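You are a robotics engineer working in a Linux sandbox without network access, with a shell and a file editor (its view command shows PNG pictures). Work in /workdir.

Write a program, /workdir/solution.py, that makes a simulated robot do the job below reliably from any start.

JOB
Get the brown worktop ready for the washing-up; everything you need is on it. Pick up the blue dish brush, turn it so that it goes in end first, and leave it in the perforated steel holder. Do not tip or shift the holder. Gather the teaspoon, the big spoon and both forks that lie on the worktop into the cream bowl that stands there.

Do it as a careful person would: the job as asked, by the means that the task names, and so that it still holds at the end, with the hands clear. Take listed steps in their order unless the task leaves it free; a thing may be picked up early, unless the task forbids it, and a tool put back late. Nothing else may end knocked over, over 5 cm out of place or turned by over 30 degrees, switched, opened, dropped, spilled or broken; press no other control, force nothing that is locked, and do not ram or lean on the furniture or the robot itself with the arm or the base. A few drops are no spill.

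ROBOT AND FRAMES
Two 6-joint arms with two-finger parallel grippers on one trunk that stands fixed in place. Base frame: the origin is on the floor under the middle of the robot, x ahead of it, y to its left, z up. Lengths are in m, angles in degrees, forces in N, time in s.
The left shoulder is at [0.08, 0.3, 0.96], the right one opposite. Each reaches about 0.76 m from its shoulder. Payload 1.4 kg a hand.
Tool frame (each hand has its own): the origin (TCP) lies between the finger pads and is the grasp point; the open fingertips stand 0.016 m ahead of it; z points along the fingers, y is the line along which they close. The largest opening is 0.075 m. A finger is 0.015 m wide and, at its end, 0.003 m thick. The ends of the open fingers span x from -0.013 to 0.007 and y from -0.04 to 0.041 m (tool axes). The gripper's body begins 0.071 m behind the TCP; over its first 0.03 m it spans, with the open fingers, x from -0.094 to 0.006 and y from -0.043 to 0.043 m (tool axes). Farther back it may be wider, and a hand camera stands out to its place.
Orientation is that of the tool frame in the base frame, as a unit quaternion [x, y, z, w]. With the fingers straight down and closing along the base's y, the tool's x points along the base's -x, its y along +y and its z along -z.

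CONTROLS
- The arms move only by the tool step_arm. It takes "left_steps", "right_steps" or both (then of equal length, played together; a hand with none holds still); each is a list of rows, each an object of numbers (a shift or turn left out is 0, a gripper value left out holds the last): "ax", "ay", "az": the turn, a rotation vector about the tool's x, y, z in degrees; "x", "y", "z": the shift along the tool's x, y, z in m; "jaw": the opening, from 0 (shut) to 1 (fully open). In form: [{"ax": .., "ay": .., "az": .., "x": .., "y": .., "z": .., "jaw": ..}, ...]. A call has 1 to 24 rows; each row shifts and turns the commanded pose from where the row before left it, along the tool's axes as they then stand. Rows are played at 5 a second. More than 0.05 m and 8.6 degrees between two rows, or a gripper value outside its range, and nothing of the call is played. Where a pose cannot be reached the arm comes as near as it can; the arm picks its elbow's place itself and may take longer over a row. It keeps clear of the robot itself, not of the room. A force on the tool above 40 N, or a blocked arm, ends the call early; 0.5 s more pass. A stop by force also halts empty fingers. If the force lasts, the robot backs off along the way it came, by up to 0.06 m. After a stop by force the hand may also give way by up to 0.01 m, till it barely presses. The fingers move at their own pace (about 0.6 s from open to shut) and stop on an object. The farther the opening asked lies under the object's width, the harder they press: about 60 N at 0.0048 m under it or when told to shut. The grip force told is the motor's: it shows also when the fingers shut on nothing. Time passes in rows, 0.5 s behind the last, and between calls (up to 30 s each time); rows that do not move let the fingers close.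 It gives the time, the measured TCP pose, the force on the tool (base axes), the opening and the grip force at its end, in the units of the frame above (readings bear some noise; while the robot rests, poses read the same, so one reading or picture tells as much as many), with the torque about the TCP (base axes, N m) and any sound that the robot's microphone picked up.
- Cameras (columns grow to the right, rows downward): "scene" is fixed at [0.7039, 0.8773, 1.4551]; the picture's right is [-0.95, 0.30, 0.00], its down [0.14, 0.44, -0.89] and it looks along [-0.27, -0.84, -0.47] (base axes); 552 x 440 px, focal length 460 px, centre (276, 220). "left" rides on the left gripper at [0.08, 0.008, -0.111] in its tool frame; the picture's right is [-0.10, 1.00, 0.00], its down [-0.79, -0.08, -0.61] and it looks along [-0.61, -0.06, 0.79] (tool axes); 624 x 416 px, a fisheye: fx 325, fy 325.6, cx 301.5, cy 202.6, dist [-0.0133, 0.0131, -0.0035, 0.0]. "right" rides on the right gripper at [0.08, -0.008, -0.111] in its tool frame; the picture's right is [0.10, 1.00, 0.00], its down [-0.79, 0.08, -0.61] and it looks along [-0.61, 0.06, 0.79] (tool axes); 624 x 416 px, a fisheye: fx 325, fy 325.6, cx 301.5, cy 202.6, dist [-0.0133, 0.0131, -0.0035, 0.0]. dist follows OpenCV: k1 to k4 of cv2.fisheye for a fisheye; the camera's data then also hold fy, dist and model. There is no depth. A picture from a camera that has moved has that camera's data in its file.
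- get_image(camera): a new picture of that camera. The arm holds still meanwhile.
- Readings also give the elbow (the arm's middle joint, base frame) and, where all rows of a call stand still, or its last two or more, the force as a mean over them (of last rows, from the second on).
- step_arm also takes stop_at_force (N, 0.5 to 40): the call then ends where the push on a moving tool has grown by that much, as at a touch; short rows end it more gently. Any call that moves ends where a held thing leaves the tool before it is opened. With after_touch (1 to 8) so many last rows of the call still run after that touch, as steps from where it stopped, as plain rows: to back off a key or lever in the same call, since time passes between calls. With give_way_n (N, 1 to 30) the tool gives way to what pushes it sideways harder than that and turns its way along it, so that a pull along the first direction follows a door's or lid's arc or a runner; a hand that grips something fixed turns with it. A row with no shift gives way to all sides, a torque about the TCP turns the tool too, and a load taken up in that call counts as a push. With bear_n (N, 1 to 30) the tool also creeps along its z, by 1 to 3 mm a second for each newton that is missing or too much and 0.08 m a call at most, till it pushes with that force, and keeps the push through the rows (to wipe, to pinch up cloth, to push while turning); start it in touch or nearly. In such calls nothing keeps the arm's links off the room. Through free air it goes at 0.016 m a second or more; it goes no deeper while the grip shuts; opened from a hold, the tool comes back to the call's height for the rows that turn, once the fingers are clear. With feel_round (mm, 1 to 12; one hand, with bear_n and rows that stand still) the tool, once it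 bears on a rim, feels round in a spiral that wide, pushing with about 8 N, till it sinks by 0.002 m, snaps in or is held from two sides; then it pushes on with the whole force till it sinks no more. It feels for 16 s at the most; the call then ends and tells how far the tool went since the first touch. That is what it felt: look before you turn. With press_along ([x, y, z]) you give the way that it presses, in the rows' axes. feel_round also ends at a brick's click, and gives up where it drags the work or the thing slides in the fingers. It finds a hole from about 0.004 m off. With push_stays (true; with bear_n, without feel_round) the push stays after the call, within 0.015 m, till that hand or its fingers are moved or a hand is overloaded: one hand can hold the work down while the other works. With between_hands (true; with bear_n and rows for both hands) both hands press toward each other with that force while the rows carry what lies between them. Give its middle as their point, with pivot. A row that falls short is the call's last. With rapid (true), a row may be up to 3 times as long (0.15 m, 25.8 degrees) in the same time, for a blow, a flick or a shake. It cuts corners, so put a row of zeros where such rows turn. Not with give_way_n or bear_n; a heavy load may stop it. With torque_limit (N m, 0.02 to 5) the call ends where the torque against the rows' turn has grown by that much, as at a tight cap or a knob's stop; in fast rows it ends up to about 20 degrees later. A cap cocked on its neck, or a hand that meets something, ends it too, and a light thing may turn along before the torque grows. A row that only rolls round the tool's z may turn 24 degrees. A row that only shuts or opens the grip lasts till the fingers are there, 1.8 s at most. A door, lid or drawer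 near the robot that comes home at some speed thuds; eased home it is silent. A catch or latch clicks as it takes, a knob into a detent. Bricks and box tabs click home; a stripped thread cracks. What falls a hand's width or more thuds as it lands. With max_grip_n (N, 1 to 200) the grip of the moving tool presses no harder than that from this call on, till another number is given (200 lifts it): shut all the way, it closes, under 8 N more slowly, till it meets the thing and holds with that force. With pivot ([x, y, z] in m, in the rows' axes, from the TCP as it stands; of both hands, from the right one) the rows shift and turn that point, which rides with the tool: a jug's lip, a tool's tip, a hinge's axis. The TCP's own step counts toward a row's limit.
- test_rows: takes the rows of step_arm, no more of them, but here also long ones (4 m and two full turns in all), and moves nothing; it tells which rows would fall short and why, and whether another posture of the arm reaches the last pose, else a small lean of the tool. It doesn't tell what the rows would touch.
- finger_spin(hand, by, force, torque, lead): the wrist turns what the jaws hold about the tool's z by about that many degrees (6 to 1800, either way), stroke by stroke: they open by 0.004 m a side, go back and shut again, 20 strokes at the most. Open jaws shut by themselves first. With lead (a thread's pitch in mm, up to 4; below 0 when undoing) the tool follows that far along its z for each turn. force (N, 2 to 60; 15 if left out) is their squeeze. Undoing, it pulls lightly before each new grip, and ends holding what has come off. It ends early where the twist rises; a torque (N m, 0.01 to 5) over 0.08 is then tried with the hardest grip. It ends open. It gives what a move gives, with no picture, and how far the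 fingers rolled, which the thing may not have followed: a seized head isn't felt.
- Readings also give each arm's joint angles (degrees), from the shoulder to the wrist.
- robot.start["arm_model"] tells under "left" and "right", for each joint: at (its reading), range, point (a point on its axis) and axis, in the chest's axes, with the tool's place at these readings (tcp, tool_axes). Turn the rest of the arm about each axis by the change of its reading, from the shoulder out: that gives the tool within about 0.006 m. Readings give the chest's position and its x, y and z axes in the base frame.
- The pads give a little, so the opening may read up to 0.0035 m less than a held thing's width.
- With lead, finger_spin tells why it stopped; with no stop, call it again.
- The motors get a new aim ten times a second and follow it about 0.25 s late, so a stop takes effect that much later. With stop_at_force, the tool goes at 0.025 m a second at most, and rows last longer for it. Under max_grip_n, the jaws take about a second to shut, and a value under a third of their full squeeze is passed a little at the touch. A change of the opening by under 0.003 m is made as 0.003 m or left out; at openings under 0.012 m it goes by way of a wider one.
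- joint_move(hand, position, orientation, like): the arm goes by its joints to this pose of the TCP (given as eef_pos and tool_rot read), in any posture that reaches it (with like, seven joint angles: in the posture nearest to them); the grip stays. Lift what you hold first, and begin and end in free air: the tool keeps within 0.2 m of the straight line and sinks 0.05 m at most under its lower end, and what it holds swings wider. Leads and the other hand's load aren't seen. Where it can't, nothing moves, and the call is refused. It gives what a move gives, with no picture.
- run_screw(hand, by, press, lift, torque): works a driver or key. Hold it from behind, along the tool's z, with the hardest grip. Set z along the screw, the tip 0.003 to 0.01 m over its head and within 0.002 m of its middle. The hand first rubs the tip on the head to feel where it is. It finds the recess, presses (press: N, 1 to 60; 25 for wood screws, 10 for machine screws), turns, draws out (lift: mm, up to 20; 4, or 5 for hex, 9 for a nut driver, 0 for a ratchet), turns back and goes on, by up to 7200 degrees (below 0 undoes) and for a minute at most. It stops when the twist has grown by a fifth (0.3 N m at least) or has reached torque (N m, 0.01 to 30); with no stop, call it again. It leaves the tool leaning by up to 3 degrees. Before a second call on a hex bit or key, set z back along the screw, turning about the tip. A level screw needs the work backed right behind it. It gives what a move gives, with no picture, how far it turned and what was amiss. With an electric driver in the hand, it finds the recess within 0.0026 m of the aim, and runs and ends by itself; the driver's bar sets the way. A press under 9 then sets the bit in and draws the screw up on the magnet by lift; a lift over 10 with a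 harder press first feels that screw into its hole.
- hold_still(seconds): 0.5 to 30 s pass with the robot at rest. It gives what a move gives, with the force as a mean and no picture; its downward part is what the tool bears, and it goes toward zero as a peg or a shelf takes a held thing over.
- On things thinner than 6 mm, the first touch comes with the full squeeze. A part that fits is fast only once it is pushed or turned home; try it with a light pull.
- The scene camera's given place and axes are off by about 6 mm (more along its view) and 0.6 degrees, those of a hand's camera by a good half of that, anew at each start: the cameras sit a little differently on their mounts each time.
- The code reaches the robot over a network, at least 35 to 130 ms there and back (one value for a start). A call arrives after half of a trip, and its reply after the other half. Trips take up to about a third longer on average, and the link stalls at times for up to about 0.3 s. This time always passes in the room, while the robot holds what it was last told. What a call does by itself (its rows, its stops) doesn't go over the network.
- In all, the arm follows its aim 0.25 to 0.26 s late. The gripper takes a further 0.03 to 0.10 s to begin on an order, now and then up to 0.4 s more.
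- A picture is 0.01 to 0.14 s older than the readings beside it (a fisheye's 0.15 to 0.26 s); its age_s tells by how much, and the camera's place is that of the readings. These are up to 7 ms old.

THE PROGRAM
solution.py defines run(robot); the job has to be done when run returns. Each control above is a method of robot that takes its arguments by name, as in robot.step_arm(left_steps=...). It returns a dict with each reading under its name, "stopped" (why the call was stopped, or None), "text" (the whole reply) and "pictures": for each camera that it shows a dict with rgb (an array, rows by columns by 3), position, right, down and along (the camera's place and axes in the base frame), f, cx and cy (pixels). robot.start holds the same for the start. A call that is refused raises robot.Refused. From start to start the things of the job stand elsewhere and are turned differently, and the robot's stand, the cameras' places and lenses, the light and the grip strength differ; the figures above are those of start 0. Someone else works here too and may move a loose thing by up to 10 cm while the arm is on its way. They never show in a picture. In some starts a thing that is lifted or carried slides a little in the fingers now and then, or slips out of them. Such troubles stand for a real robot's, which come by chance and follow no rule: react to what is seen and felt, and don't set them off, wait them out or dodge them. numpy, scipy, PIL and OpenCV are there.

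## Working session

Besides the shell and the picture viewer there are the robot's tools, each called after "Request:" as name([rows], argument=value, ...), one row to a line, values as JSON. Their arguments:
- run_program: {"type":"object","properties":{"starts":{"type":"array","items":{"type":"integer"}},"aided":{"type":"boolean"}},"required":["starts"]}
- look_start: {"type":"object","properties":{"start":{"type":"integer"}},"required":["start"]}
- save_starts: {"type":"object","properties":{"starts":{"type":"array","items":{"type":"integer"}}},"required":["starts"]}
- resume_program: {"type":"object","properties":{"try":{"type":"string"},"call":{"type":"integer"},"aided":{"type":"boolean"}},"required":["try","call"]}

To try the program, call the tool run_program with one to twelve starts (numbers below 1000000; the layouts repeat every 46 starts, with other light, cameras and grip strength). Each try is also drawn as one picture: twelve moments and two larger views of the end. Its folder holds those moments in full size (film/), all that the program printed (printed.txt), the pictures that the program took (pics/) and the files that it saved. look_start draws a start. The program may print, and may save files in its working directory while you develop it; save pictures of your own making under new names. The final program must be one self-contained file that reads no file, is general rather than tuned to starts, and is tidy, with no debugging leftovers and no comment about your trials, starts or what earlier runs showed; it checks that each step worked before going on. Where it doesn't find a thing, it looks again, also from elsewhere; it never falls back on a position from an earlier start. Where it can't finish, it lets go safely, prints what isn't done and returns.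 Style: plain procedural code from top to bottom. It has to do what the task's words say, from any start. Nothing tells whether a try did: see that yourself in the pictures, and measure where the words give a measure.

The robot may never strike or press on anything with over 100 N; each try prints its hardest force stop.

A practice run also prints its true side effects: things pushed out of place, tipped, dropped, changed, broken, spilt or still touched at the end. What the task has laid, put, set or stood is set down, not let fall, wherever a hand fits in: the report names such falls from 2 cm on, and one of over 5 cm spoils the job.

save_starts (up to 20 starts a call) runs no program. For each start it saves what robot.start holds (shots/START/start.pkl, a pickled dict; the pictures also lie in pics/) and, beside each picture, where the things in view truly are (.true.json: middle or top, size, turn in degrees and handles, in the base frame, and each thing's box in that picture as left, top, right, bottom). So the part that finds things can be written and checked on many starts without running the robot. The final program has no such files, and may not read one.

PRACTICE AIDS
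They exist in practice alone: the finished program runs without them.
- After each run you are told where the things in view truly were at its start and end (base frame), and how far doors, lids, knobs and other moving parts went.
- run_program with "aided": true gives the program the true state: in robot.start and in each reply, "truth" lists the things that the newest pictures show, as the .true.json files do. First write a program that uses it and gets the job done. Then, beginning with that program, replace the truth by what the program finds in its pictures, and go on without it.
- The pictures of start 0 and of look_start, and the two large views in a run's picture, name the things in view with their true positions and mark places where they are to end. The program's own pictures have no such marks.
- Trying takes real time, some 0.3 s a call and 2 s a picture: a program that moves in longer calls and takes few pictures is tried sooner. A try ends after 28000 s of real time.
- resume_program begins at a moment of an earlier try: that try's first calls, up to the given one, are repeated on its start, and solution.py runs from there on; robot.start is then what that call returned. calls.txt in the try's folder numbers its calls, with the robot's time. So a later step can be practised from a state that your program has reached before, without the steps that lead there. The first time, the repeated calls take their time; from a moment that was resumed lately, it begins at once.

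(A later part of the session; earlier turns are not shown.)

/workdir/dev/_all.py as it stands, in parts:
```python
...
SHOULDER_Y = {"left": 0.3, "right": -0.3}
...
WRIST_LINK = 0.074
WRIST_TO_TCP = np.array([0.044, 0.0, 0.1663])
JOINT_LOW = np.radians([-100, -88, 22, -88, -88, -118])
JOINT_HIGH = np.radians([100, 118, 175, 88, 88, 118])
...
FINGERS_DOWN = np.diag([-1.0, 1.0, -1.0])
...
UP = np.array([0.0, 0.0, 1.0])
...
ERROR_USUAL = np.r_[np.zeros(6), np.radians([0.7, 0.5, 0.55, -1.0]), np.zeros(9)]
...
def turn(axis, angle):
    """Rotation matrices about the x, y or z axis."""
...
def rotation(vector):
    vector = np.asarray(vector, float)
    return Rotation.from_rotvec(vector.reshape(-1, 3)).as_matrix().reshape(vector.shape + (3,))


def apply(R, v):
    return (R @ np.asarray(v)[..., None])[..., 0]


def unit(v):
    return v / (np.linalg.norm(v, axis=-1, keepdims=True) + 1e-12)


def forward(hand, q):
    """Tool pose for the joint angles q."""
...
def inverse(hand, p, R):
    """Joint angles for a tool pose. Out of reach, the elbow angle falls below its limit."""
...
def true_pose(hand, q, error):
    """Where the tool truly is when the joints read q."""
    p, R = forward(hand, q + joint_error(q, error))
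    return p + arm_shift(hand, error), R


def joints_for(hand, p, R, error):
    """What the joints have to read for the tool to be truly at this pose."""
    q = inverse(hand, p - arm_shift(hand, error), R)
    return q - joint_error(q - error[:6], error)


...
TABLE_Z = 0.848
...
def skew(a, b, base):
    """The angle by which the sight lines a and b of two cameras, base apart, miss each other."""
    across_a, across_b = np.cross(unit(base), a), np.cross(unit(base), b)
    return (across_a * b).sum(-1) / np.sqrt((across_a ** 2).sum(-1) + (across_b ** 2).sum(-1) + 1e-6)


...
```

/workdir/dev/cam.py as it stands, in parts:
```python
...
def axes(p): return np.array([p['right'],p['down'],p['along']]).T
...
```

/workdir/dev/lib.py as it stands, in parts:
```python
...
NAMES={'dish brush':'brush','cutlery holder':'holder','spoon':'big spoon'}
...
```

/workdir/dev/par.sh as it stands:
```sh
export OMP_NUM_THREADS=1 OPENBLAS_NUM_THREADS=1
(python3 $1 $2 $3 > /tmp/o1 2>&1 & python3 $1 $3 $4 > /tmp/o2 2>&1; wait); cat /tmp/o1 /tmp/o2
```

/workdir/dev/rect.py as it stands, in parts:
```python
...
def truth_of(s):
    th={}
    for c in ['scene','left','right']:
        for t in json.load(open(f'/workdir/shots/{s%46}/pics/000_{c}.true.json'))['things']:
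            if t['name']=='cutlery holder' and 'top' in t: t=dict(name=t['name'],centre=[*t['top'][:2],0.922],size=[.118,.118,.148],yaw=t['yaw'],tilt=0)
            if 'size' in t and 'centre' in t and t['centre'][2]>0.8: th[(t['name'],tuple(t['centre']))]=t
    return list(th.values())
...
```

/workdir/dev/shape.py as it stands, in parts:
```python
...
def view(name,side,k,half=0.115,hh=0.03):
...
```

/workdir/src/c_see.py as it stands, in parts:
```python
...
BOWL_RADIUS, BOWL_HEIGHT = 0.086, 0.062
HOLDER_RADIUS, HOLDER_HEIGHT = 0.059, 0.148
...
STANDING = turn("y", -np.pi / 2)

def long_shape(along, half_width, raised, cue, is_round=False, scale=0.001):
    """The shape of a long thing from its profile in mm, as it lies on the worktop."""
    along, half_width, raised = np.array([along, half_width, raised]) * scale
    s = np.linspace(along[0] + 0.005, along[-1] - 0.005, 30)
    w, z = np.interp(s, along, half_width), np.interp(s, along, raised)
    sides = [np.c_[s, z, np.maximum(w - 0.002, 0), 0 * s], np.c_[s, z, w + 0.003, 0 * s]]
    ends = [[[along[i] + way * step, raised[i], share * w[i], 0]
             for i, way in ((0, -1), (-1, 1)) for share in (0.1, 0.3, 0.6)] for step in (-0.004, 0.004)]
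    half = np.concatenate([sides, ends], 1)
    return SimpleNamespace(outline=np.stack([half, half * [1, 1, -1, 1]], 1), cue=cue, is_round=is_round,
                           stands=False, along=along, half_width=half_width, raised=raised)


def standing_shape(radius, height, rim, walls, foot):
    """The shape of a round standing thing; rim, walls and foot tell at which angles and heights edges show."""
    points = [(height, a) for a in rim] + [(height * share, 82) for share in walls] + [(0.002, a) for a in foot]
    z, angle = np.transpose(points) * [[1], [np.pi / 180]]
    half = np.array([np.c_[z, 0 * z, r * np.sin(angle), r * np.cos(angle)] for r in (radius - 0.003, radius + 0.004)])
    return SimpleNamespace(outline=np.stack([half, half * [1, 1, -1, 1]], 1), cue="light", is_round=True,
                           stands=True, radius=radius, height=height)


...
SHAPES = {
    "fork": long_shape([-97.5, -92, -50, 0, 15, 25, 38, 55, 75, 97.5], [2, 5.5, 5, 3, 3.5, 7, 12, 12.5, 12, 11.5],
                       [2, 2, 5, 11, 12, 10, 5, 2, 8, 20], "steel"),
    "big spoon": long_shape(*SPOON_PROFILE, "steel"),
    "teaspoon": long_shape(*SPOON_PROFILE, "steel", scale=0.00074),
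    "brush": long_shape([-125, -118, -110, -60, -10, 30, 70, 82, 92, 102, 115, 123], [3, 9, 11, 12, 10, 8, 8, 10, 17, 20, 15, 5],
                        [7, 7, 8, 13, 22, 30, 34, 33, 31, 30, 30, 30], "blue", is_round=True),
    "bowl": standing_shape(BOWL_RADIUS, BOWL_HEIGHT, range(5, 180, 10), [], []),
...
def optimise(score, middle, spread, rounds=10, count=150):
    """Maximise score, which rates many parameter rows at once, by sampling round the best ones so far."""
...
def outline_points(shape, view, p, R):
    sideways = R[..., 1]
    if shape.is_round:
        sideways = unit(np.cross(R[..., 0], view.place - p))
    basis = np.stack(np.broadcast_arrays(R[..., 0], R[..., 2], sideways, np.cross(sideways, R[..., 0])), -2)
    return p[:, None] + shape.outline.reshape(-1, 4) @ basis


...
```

View /workdir/view/a.png

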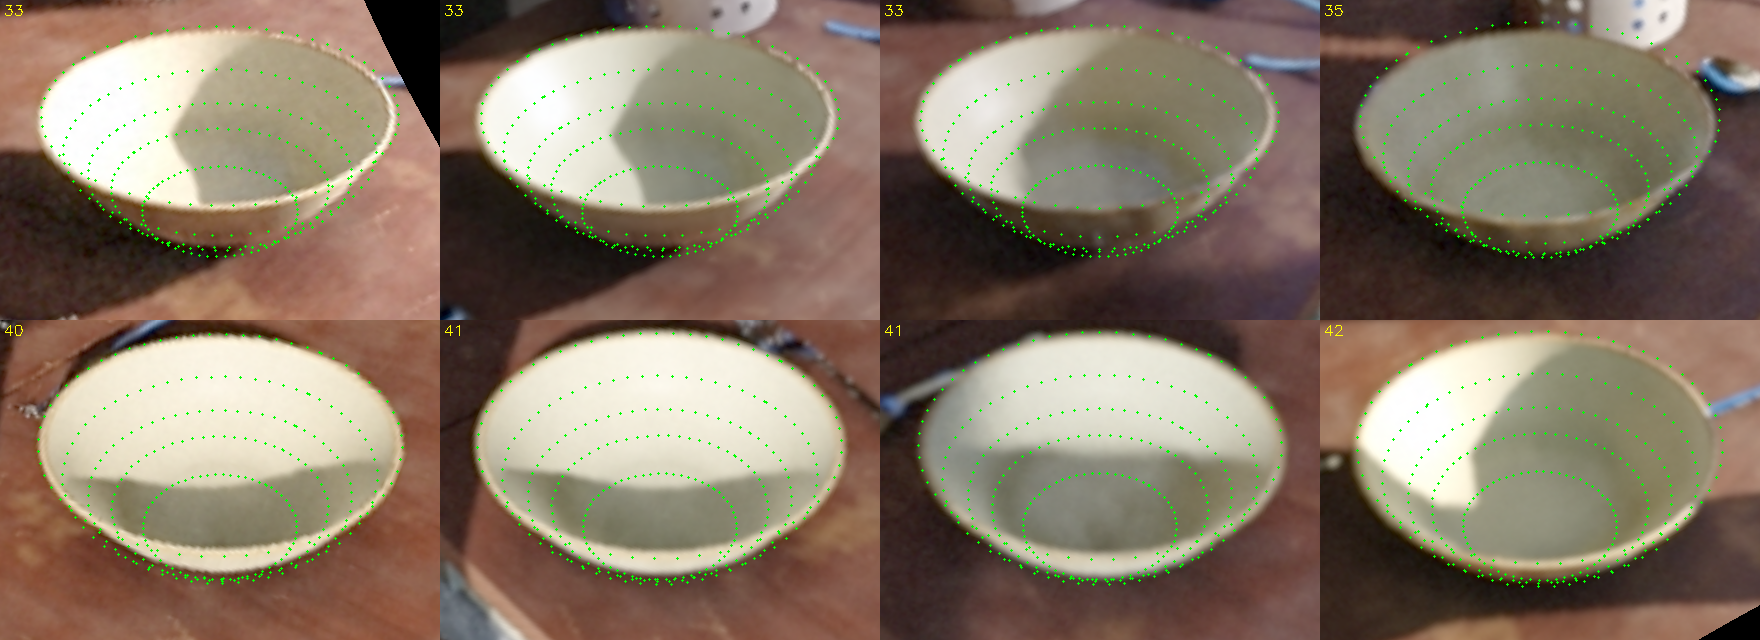

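```bash
cd /workdir/src && python3 - <<'E'
s=open('c_see.py').read()
s=s.replace('def long_shape(along, half_width, raised, cue, is_round=False, scale=0.001):','def long_shape(along, half_width, raised, cue, roundness=0.15, scale=0.001):')
s=s.replace('cue=cue, is_round=is_round,','cue=cue, roundness=roundness,').replace('cue="light", is_round=True,','cue="light", roundness=1.0,')
s=s.replace('''[3, 9, 11, 12, 10, 8, 8, 10, 17, 20, 15, 5],
                        [7, 7, 8, 13, 22, 30, 34, 33, 31, 30, 30, 30], "blue", is_round=True)''','''[3, 10, 12, 13, 11, 9, 9, 11, 18, 21, 16, 5],
                        [7, 7, 8, 13, 22, 30, 34, 33, 31, 30, 30, 30], "blue", roundness=0.7)''')
s=s.replace('''    sideways = R[..., 1]
    if shape.is_round:
        sideways = unit(np.cross(R[..., 0], view.place - p))
''','''    section = np.array([0, 1, shape.roundness])
    sideways = apply(R, section * unit(section * apply(np.swapaxes(R, -1, -2), np.cross(R[..., 0], view.place - p))))
''')
open('c_see.py','w').write(s)
E
cat > d_plan.py <<'E'
# ---------------------------------------------------------------- keeping clear

# The hand as balls (x, y, z, radius) in the tool frame; a finger's y counts from its pad.
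FINGER_BALLS = np.array([[4, 1, 13, 3], [-6, 1, 13, 3], [-3, -2, 2, 9], [-6, 0, -12, 13], [-8, 5, -32, 16],
                         [-32, 3, -35, 13], [-12, 8, -58, 20], [-55, 4, -52, 16], [-80, 8, -60, 16]]) / 1000
BODY_BALLS = np.array([[-20, 25, -85, 28], [-20, -25, -85, 28], [-68, 25, -85, 28], [-68, -25, -85, 28],
                       [-44, 0, -120, 35], [-44, 0, -166, 36], [20, 0, -120, 12], [55, 0, -120, 12],
                       [88, 0, -118, 22]]) / 1000
FINGERTIP = 0.016
SEATS_X = 0.78


def spine(name, along):
    """Points of a long thing's middle line, in its own axes."""
    shape = SHAPES[name]
    return np.stack([along, 0 * along, np.interp(along, shape.along, shape.raised)], -1)


def thing_balls(name, p, R, count=14):
    shape = SHAPES[name]
    along = np.linspace(shape.along[0] + 0.005, shape.along[-1] - 0.008, count)
    points, radii = spine(name, along), np.interp(along, shape.along, shape.half_width)
    if name == "brush":
        points, radii = np.vstack([points, [0.1, 0, 0.016]]), np.r_[radii, 0.025]
    else:
        radii = np.minimum(0.6 * radii, 0.008)
    return p[..., None, :] + points @ np.swapaxes(R, -1, -2), radii


def hand_balls(hand, p, R, gap):
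    """The fingers, gripper, camera, wrist and forearm as balls. The first four are the fingertips."""
    finger = FINGER_BALLS + [0, gap / 2, 0, 0]
    balls = np.vstack([np.stack([finger, finger * [1, -1, 1, 1]], 1).reshape(-1, 4), BODY_BALLS])
    q = inverse(hand, p, R)
    swing = turn("z", q[..., 0])
    link = swing @ turn("y", q[..., 1] + q[..., 2] + q[..., 3] - np.pi)
    wrist = p - R @ WRIST_TO_TCP
    joint = wrist + WRIST_LINK * link[..., 2]
    back = (swing @ turn("y", q[..., 1] + q[..., 2] - np.pi / 2))[..., 0]
    arm = np.stack([wrist + 0.07 * link[..., 0], joint, joint - 0.08 * back, joint - 0.16 * back], -2)
    centres = np.concatenate([p[..., None, :] + balls[:, :3] @ np.swapaxes(R, -1, -2), arm], -2)
    return centres, np.r_[balls[:, 3], [0.042] * 4]


def corner(a, b):
    """The signed distance from the quarter plane in which a and b are both negative."""
    return np.hypot(np.maximum(a, 0), np.maximum(b, 0)) + np.minimum(np.maximum(a, b), 0)


def distance_to(thing, points, hollow=False):
    """How far points are from a thing. Bowl and holder count as filled unless hollow is set."""
    shape = SHAPES[thing.name]
    if not shape.stands:
        local = (points - thing.p) @ thing.R
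        along = np.clip(local[..., 0], shape.along[0], shape.along[-1])
        width, raised = np.interp(along, shape.along, shape.half_width), np.interp(along, shape.along, shape.raised)
        if thing.name == "brush":
            raised, width = raised - 0.008 * (along > 0.075), width + 0.006 * (along > 0.075)
            return np.sqrt((local[..., 0] - along) ** 2 + local[..., 1] ** 2 + (local[..., 2] - raised) ** 2) - width
        return corner(np.hypot(local[..., 0] - along, local[..., 1]) - width, np.abs(local[..., 2] - raised) - 0.002)
    out, z = np.hypot(points[..., 0] - thing.p[0], points[..., 1] - thing.p[1]), points[..., 2] - TABLE_Z
    solid = corner(out - shape.radius, z - shape.height)
    if not hollow:
        return solid
    if thing.name == "bowl":
        inside = np.minimum(0.091 - np.hypot(out, np.minimum(z, BOWL_HEIGHT) - 0.099), z - 0.015)
    else:
        inside = np.minimum(HOLDER_RADIUS - 0.003 - out, z - 0.004)
    return np.where((inside > 0) & (z > shape.height), np.hypot(inside, solid), np.maximum(solid, inside))


def room(job, hand, centres, radii, but=(), into=None):
    """How far each ball is from the things, the seats and the other arm. into names the vessel it may enter."""
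    other = "left" if hand == "right" else "right"
    seats = np.maximum(max(SEATS_X, job.things["holder"].p[0] + HOLDER_RADIUS) - centres[..., 0], 0.9 - centres[..., 2])
    distances = [seats, np.maximum(centres[..., 0] - 0.15, np.abs(centres[..., 1]) - 0.2)]
    for centre, radius in zip(*[part[-9:] for part in hand_balls(other, *tool_pose(job, other), 0)]):
        if np.linalg.norm(centres.mean(-2) - centre, axis=-1).min() < 0.35:
            distances.append(np.linalg.norm(centres - centre, axis=-1) - radius - 0.02)
    distances.append(np.linalg.norm(centres - tool_pose(job, other)[0], axis=-1) - 0.06)
    distances += [distance_to(thing, centres, key == into) for key, thing in job.things.items()
                  if key not in but and not thing.held]
    return np.min(distances, 0) - radii


def height(centres, radii):
    """How far each ball is above the worktop."""
    return centres[..., 2] - radii - TABLE_Z


def joint_room(q):
    """By how many degrees each joint stays within its limits."""
    return np.degrees(np.minimum(q - JOINT_LOW, JOINT_HIGH - q))


def lack(value, wanted):
    """The squared share by which the least of the values falls short of what is wanted."""
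    return np.maximum(1 - np.min(value, -1) / wanted, 0) ** 2


def carried(p, R, grip):
    """The pose of the held thing for a pose of the tool."""
    return p + apply(R, grip.p), R @ grip.R


def carrying(p, R, grip):
    """The pose of the tool for a pose of the held thing."""
    tool = R @ np.swapaxes(grip.R, -1, -2)
    return p - apply(tool, grip.p), tool


def grip_of(thing, p, R):
    """A thing's pose in the frame of the tool."""
    back = np.swapaxes(R, -1, -2)
    return SimpleNamespace(name=thing.name, p=apply(back, thing.p - p), R=back @ thing.R)


def plan_path(job, hand, goal, but=()):
    """A short way through joint space to the goal that keeps the hand and what it holds clear."""
    start, grip, error = joints(job, hand), job.grips.get(hand), job.errors[hand]
    t = np.linspace(0, 1, 25)[:, None]
    bends = np.c_[4 * t * (1 - t), 10 * t * (1 - t) * (1 - 2 * t)]

    def paths(rows):
        return start + t * (goal - start) + bends @ rows.reshape(-1, 2, 6)

    def clearance(q):
        p, R = true_pose(hand, q, error)
        parts = [hand_balls(hand, p, R, job.now[hand + "_finger_gap"])]
        parts += [thing_balls(grip.name, *carried(p, R, grip))] if grip else []
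        return np.min([np.minimum(room(job, hand, *part, but), height(*part) + 0.005).min(-1) for part in parts], 0), p

    ends = clearance(np.array([start, goal]))[0]
    wanted = np.minimum(np.minimum(ends[0] + 0.15 * t[:, 0], ends[1] + 0.15 * (1 - t[:, 0])), 0.03)
    limits = np.minimum(joint_room(np.array([start, goal])).min(0), 3)

    def score(rows):
        q = paths(rows)
        clear, p = clearance(q)
        length = np.linalg.norm(np.diff(p, axis=1), axis=2).sum(1) + 0.1 * np.linalg.norm(np.diff(q, axis=1), axis=2).sum(1)
        return -length - 30 * np.maximum(wanted - clear, 0).max(1) - 0.1 * np.maximum(limits - joint_room(q), 0).max((1, 2))

    best = np.zeros(12)
    for spread in 0.06, 0.2, 0.4:
        if (clearance(paths(best))[0] > wanted - 0.004).all():
            break
        best = optimise(score, best, [spread] * 6 + [spread / 3] * 6, 10, 100)[0]
    if (clearance(paths(best))[0] < np.minimum(wanted - 0.006, 0.012)).any():
        raise Setback("there is no clear way for the %s hand" % hand)
    return paths(best)[0]


# ---------------------------------------------------------------- choosing grasps

OPENING = {"brush": 0.046, "fork": 0.028, "big spoon": 0.028, "teaspoon": 0.026}
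GRASP_ZONE = {"brush": (0.045, 0.07), "fork": (-0.04, 0.008), "big spoon": (-0.04, 0.018), "teaspoon": (-0.028, 0.012)}
HOVER = 0.07


def grasp_pose(thing, flip, rows):
    """Tool poses for rows of: place along the thing, forward lean, sideways lean and skew."""
    along, forward_lean, side_lean, skewed = rows.T[:4]
    heading = np.arctan2(thing.R[1, 0], thing.R[0, 0]) + flip + skewed
    R = turn("z", heading) @ turn("x", side_lean) @ turn("y", -forward_lean) @ FINGERS_DOWN
    target = thing.p + spine(thing.name, along) @ thing.R.T
    tips = np.array([[x, y * (OPENING[thing.name] / 2 + 0.002), FINGERTIP] for x in (-0.008, 0.007) for y in (-1, 1)])
    lowest = target[:, 2] + (R[:, 2] @ tips.T).min(1)
    back = np.maximum(TABLE_Z + 0.001 - lowest, 0) / np.maximum(-R[:, 2, 2], 0.3)
    return target - back[:, None] * R[..., 2], R, FINGERTIP - back


def grasp_cost(job, hand, key, flip, rows):
    """What speaks against these grasps: the limits they break, and lesser drawbacks."""
    thing = job.things[key]
    p, R, bite = grasp_pose(thing, flip, rows)
    low, high = GRASP_ZONE[thing.name]
    broken = lack(np.c_[rows[:, 0] - low, high - rows[:, 0]] + 0.004, 0.004) + lack(bite[:, None], 0.005)
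    for back in 0, HOVER / 2, HOVER:
        at = p - back * R[..., 2]
        balls = hand_balls(hand, at, R, OPENING[thing.name])
        broken = broken + lack(joint_room(joints_for(hand, at, R, job.errors[hand])), 4)
        broken = broken + lack(room(job, hand, *balls, but=[key]), 0.008) + lack(height(*balls)[:, 18:], 0.015)
        broken = broken + lack(distance_to(thing, balls[0][:, 18:]) - balls[1][18:], 0.008)
    drawbacks = ((rows[:, 1:4] - [0.15, 0, 0]) ** 2 / np.radians([90, 35, 30]) ** 2).sum(1)
    drawbacks += 0.3 * lack(bite[:, None], 0.01) + 0.1 * ((2 * rows[:, 0] - low - high) / (high - low)) ** 2
    return broken, drawbacks, grip_of(thing, p, R)


def bowl_poses(job, name, rows):
    """A piece's poses above the bowl and where it is let go, for rows of: heading, dip, roll and place."""
    R = turn("z", rows[:, 0]) @ turn("y", rows[:, 1]) @ turn("x", rows[:, 2])
    p = job.things["bowl"].p + rows[:, 3:6]
    return [(p + rise * UP, R) for rise in (0.05, 0.02, 0)]


def holder_poses(job, name, rows):
    """The brush's poses on its way down into the holder, for rows of: spin, then lean and place of
    the handle's end at the rim, then the same at the bottom."""
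    end, head = spine(name, np.array([-0.125, 0.06]))
    upright = Rotation.align_vectors([UP], [head - end])[0].as_matrix()
    poses = []
    for share in np.linspace(0, 1, 6):
        lean_x, lean_y, x, y = ((1 - share) * rows[:, 1:5] + share * rows[:, 5:9]).T
        R = rotation(np.c_[-lean_y, lean_x, 0 * x]) @ turn("z", rows[:, 0]) @ upright
        z = np.full_like(x, (1 - share) * (HOLDER_HEIGHT + 0.02) + share * 0.01)
        poses.append((job.things["holder"].p + np.c_[x, y, z] - R @ end, R))
    return poses


def place_cost(job, hand, grip, rows):
    """What speaks against these ways of putting the held thing into its vessel."""
    is_brush = grip.name == "brush"
    vessel = "holder" if is_brush else "bowl"
    poses = (holder_poses if is_brush else bowl_poses)(job, grip.name, rows)
    broken = 0
    for p, R in poses:
        tool = carrying(p, R, grip)
        balls, load = hand_balls(hand, *tool, OPENING[grip.name]), thing_balls(grip.name, p, R)
        broken = broken + lack(joint_room(joints_for(hand, *tool, job.errors[hand])), 4)
        broken = broken + lack(room(job, hand, *balls, grip.but, vessel), 0.012 if is_brush else 0.006)
        if is_brush:
            lifted = load[0] + UP * np.maximum(TABLE_Z + 0.04 - load[0][..., 2:], 0)
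            broken = broken + lack(room(job, hand, lifted, load[1], grip.but, vessel), 0.014)
        else:
            broken = broken + 3 * lack(room(job, hand, *load, grip.but, vessel), 0.005)
    if is_brush:
        drawbacks = 0.5 * (1 - np.hypot(*rows[:, 5:7].T) / 0.5) ** 2 + 0.5 * ((rows[:, 1:3] - rows[:, 5:7]) ** 2).sum(1)
        drawbacks += (rows[:, 3:5] ** 2).sum(1) / 0.05 ** 2
    else:
        drawbacks = (rows[:, 5] - 0.03) / 0.015 + (rows[:, 3:5] ** 2).sum(1) / 0.03 ** 2
        drawbacks += ((rows[:, 1] - 0.25) / 0.3) ** 2 + (rows[:, 2] / 0.7) ** 2
    return broken, drawbacks


def place_guess(name, heading):
    if name == "brush":
        return [heading, -0.2, 0, 0, 0, -0.3, 0, 0.02, 0], [0.6, 0.2, 0.2, 0.01, 0.01, 0.2, 0.2, 0.015, 0.015]
    return [heading, 0.25, 0, 0, 0, 0.05], [0.6, 0.1, 0.15, 0.012, 0.012, 0.008]


def plan_grasp(job, key, earlier=None, place_weight=1):
    """The hand and grasp that best take a thing from the worktop and bring it into its vessel."""
    name = job.things[key].name

    def costs(hand, flip, rows):
        broken, drawbacks, grip = grasp_cost(job, hand, key, flip, rows)
        grip.but = [key]
        more_broken, more_drawbacks = place_cost(job, hand, grip, rows[:, 4:])
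        return broken, more_broken, drawbacks + place_weight * more_drawbacks

    def refined(hand, flip, middle, spread, rounds):
        rows, score = optimise(lambda rows: -np.dot([4, 4 * place_weight, 1], costs(hand, flip, rows)), middle, spread, rounds)
        broken, more_broken, _ = np.ravel(costs(hand, flip, rows[None]))
        return SimpleNamespace(hand=hand, flip=flip, rows=rows, score=score, can_grasp=broken < 0.7, can_place=more_broken < 0.7, dbg=(broken, more_broken))

    spread = np.r_[0.01, 0.25, 0.15, 0.08, place_guess(name, 0)[1]]
    if earlier:
        return refined(earlier.hand, earlier.flip, earlier.rows, 0.15 * spread, 8)
    hands = [hand for hand, y in SHOULDER_Y.items() if abs(job.things[key].p[1] - y) < 0.55]
    plans = [refined(hand, flip, np.r_[np.mean(GRASP_ZONE[name]), 0.3, 0, 0, place_guess(name, heading)[0]], spread, 5)
             for hand in hands for flip in (0, np.pi) for heading in np.radians([0, 90, 180, 270])]
    plans = [refined(plan.hand, plan.flip, plan.rows, 0.4 * spread, 25) for plan in sorted(plans, key=lambda plan: -plan.score)[:4]]
    return max(plans, key=lambda plan: plan.score)


E
cat > e_move.py <<'E'
# ---------------------------------------------------------------- moving

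class Setback(Exception):
    """A step didn't work out."""


def joints(job, hand):
    return inverse(hand, np.array(job.now[hand + "_eef_pos"]), Rotation.from_quat(job.now[hand + "_tool_rot"]).as_matrix())


def tool_pose(job, hand):
    return true_pose(hand, joints(job, hand), job.errors[hand])


E
cd ../dev && cat >> lib.py <<'E'
def fake_job(layout):
    job=SimpleNamespace(errors={h:ERROR_USUAL.copy() for h in SHOULDER_Y},things={},grips={},now={})
    for h,m in (('left',1),('right',-1)):
        p,R=forward(h,np.radians([35*m,-10,85,80,0,0])); job.now.update({h+'_eef_pos':p,h+'_tool_rot':Rotation.from_matrix(R).as_quat(),h+'_finger_gap':0})
    for t in truth_of(layout):
        n=NAMES.get(t['name'],t['name'])
        if n in SHAPES: job.things[n if n not in job.things else 'other fork']=SimpleNamespace(name=n,held=False,p=np.r_[t['centre'][:2],TABLE_Z],R=STANDING if SHAPES[n].stands else turn('z',np.radians(t['yaw'])))
    return job
E
cat > t_plan.py <<'E'
from lib import *
for s in range(int(sys.argv[1]),int(sys.argv[2])):
    if s==28: continue
    job=fake_job(s); t=time.time(); th=job.things['brush']
    pl=plan_grasp(job,'brush'); r=pl.rows
    grip=grasp_cost(job,pl.hand,'brush',pl.flip,r[None])[2]
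    q=joints_for(pl.hand,*carrying(*holder_poses(job,'brush',r[None,4:])[-1],grip),job.errors[pl.hand])[0]
    print(f"{s:2d} {time.time()-t:.0f}s x{th.p[0]:.2f} yaw{np.degrees(np.arctan2(th.R[1,0],th.R[0,0])):5.0f} {pl.hand[0]} f{int(pl.flip>0)} sc{pl.score:6.2f} br",np.round(pl.dbg,2),f"s{r[0]*1e3:3.0f}",np.degrees(r[1:4]).round().astype(int),'lean',np.degrees([np.hypot(*r[5:7]),np.hypot(*r[9:11])]).round().astype(int),'q',np.degrees(q).round().astype(int))
E
sh par.sh t_plan.py 0 23 46
```

```text
 0 5s x0.61 yaw   -1 r f0 sc -1.08 br [0. 0.] s 56 [ 39 -14 -17] lean [26 14] q [  9  49  91 -78 -42  11]
 1 7s x0.50 yaw    0 r f0 sc -0.01 br [0. 0.] s 58 [13  0  0] lean [25 25] q [ 28  52  93 -84  -7 -18]
 2 5s x0.57 yaw  172 r f1 sc -0.09 br [0. 0.] s 61 [17 -1  4] lean [36 22] q [  5  64  30  38  58 113]
 3 5s x0.50 yaw  171 r f1 sc -0.02 br [0. 0.] s 60 [12  0 -1] lean [21 23] q [-13  35  85  19  67 108]
 4 5s x0.62 yaw   -3 r f0 sc -0.50 br [0. 0.] s 47 [34  5  0] lean [ 8 15] q [ 26  53  76 -61 -50 -23]
 5 6s x0.47 yaw  171 r f1 sc -0.02 br [0. 0.] s 61 [13  0  0] lean [24 24] q [-19  35  83  49  74  78]
 6 6s x0.55 yaw    0 r f0 sc -0.04 br [0. 0.] s 59 [23 -1  1] lean [23 25] q [  9  49  92 -78 -35   9]
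 7 6s x0.63 yaw  174 r f1 sc -0.03 br [0. 0.] s 61 [16 -1  0] lean [27 24] q [-11  51  53  35  61 108]
 8 5s x0.50 yaw    0 r f0 sc -0.01 br [0. 0.] s 58 [12  0  0] lean [25 26] q [ 27  37  97 -53 -46  20]
 9 5s x0.50 yaw    0 r f0 sc -0.01 br [0. 0.] s 58 [12  0  0] lean [24 25] q [  6  40  93 -54  57 -17]
10 5s x0.46 yaw   14 r f0 sc -0.01 br [0. 0.] s 58 [9 0 0] lean [22 25] q [  5  23 123 -65  15 -23]
11 5s x0.50 yaw    0 r f0 sc -0.01 br [0. 0.] s 59 [13  0  0] lean [26 26] q [ 12  15 136 -73 -18  23]
12 6s x0.50 yaw    0 r f0 sc -0.01 br [0. 0.] s 58 [14  0  0] lean [25 26] q [ 11  33  95 -36 -60  28]
13 6s x0.55 yaw   16 r f0 sc -0.04 br [0. 0.] s 58 [23 -1  1] lean [24 25] q [ 13  28 120 -73 -23  20]
14 5s x0.48 yaw  168 r f1 sc -0.02 br [0. 0.] s 61 [13  0 -1] lean [23 24] q [-21  29  95  26  73  96]
15 5s x0.55 yaw  170 r f1 sc -0.03 br [0. 0.] s 62 [12  0  0] lean [24 24] q [  26   49   63   31  -73 -103]
16 5s x0.56 yaw   -4 r f0 sc -0.04 br [0. 0.] s 58 [23  0  0] lean [22 25] q [ 14  55  78 -74  51  -2]
17 5s x0.53 yaw  164 r f1 sc -0.03 br [0. 0.] s 60 [12 -1  1] lean [28 24] q [  0  56  49  29  65 113]
18 5s x0.61 yaw -165 r f1 sc -0.04 br [0. 0.] s 60 [19  2 -1] lean [30 24] q [ -7  60  41  32  67 114]
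19 5s x0.50 yaw -169 r f1 sc -0.03 br [0. 0.] s 61 [13 -1  1] lean [25 24] q [  21   47   61   30  -61 -110]
20 5s x0.53 yaw   -1 r f0 sc -0.03 br [0. 0.] s 58 [21 -1  0] lean [22 26] q [ -6  36  92 -41  64 -21]
21 5s x0.53 yaw  175 r f1 sc -0.03 br [0. 0.] s 61 [14  1  0] lean [28 24] q [  20   53   53   31  -67 -109]
22 5s x0.47 yaw  151 r f1 sc -0.03 br [0. 0.] s 61 [13  0  0] lean [27 24] q [ -6  59  44  35  72 108]
23 5s x0.57 yaw   -9 r f0 sc -0.16 br [0. 0.] s 56 [30 -5  0] lean [16 22] q [  2  52  88 -77 -26  10]
24 5s x0.48 yaw -175 r f1 sc -0.02 br [0. 0.] s 61 [12  0 -1] lean [25 24] q [-9 51 57 41 72 97]
25 5s x0.55 yaw   -6 r f0 sc -0.04 br [0. 0.] s 56 [24  0 -1] lean [25 24] q [  6  36  96 -50  24 -19]
26 5s x0.52 yaw  163 r f1 sc -0.03 br [0. 0.] s 61 [13  0 -1] lean [27 24] q [-10  53  55  27  67 112]
27 5s x0.50 yaw    0 r f0 sc -0.01 br [0. 0.] s 58 [13  0  0] lean [23 25] q [ 18  43  78 -32 -83  26]
29 5s x0.46 yaw    0 r f0 sc -0.00 br [0. 0.] s 58 [8 0 0] lean [26 26] q [  0  38  95 -54  70 -16]
30 6s x0.60 yaw  -12 r f0 sc -0.26 br [0. 0.] s 53 [33 -2 -1] lean [15 20] q [ 11  29 117 -69  10 -13]
31 5s x0.53 yaw    7 r f0 sc -0.03 br [0. 0.] s 58 [21 -1 -1] lean [27 25] q [ -7  41 105 -81  51  -5]
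32 5s x0.61 yaw  171 r f1 sc -0.05 br [0. 0.] s 61 [13 -2  2] lean [32 23] q [ -6  56  45  32  57 114]
33 6s x0.56 yaw    3 r f0 sc -0.05 br [0. 0.] s 57 [25  0  0] lean [24 25] q [ 15  48  80 -54 -61  10]
34 5s x0.60 yaw   -3 r f0 sc -0.32 br [0. 0.] s 49 [32 -7 -3] lean [17 15] q [ 12  37 112 -81 -31   6]
35 5s x0.53 yaw  178 r f1 sc -0.03 br [0. 0.] s 60 [14 -1  0] lean [24 24] q [ -8  50  59  32  70 105]
36 5s x0.51 yaw  165 r f1 sc -0.03 br [0. 0.] s 60 [12  0  0] lean [26 23] q [ -9  45  67  24  63 111]
37 5s x0.50 yaw    2 r f0 sc -0.01 br [0. 0.] s 58 [13  0  0] lean [27 26] q [ 13  25 122 -69 -27  21]
38 6s x0.45 yaw  -11 r f0 sc -0.00 br [0. 0.] s 58 [9 0 0] lean [26 26] q [  3  48  67 -16  79 -36]
39 5s x0.47 yaw    4 r f0 sc -0.00 br [0. 0.] s 58 [9 0 0] lean [26 26] q [ 10  33 101 -49   9 -25]
40 5s x0.58 yaw   -2 r f0 sc -0.08 br [0. 0.] s 56 [27  0  1] lean [23 23] q [ 10  25 120 -66  22 -19]
41 5s x0.51 yaw   -1 r f0 sc -0.01 br [0. 0.] s 58 [15  0 -1] lean [26 26] q [ -6  49  66 -21  74 -30]
42 5s x0.47 yaw    3 r f0 sc -0.00 br [0. 0.] s 58 [9 0 0] lean [27 26] q [  7  41  82 -32  60 -28]
43 5s x0.58 yaw  167 r f1 sc -0.03 br [0. 0.] s 60 [14  0  0] lean [27 23] q [  2  50  59  24  65 113]
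44 6s x0.47 yaw  -15 r f0 sc -0.01 br [0. 0.] s 58 [13  0  0] lean [26 26] q [-10  39  83 -26  79 -33]
45 5s x0.55 yaw   -6 r f0 sc -0.03 br [0. 0.] s 58 [21  0  0] lean [24 25] q [ 12  49  72 -37  35 -21]
```

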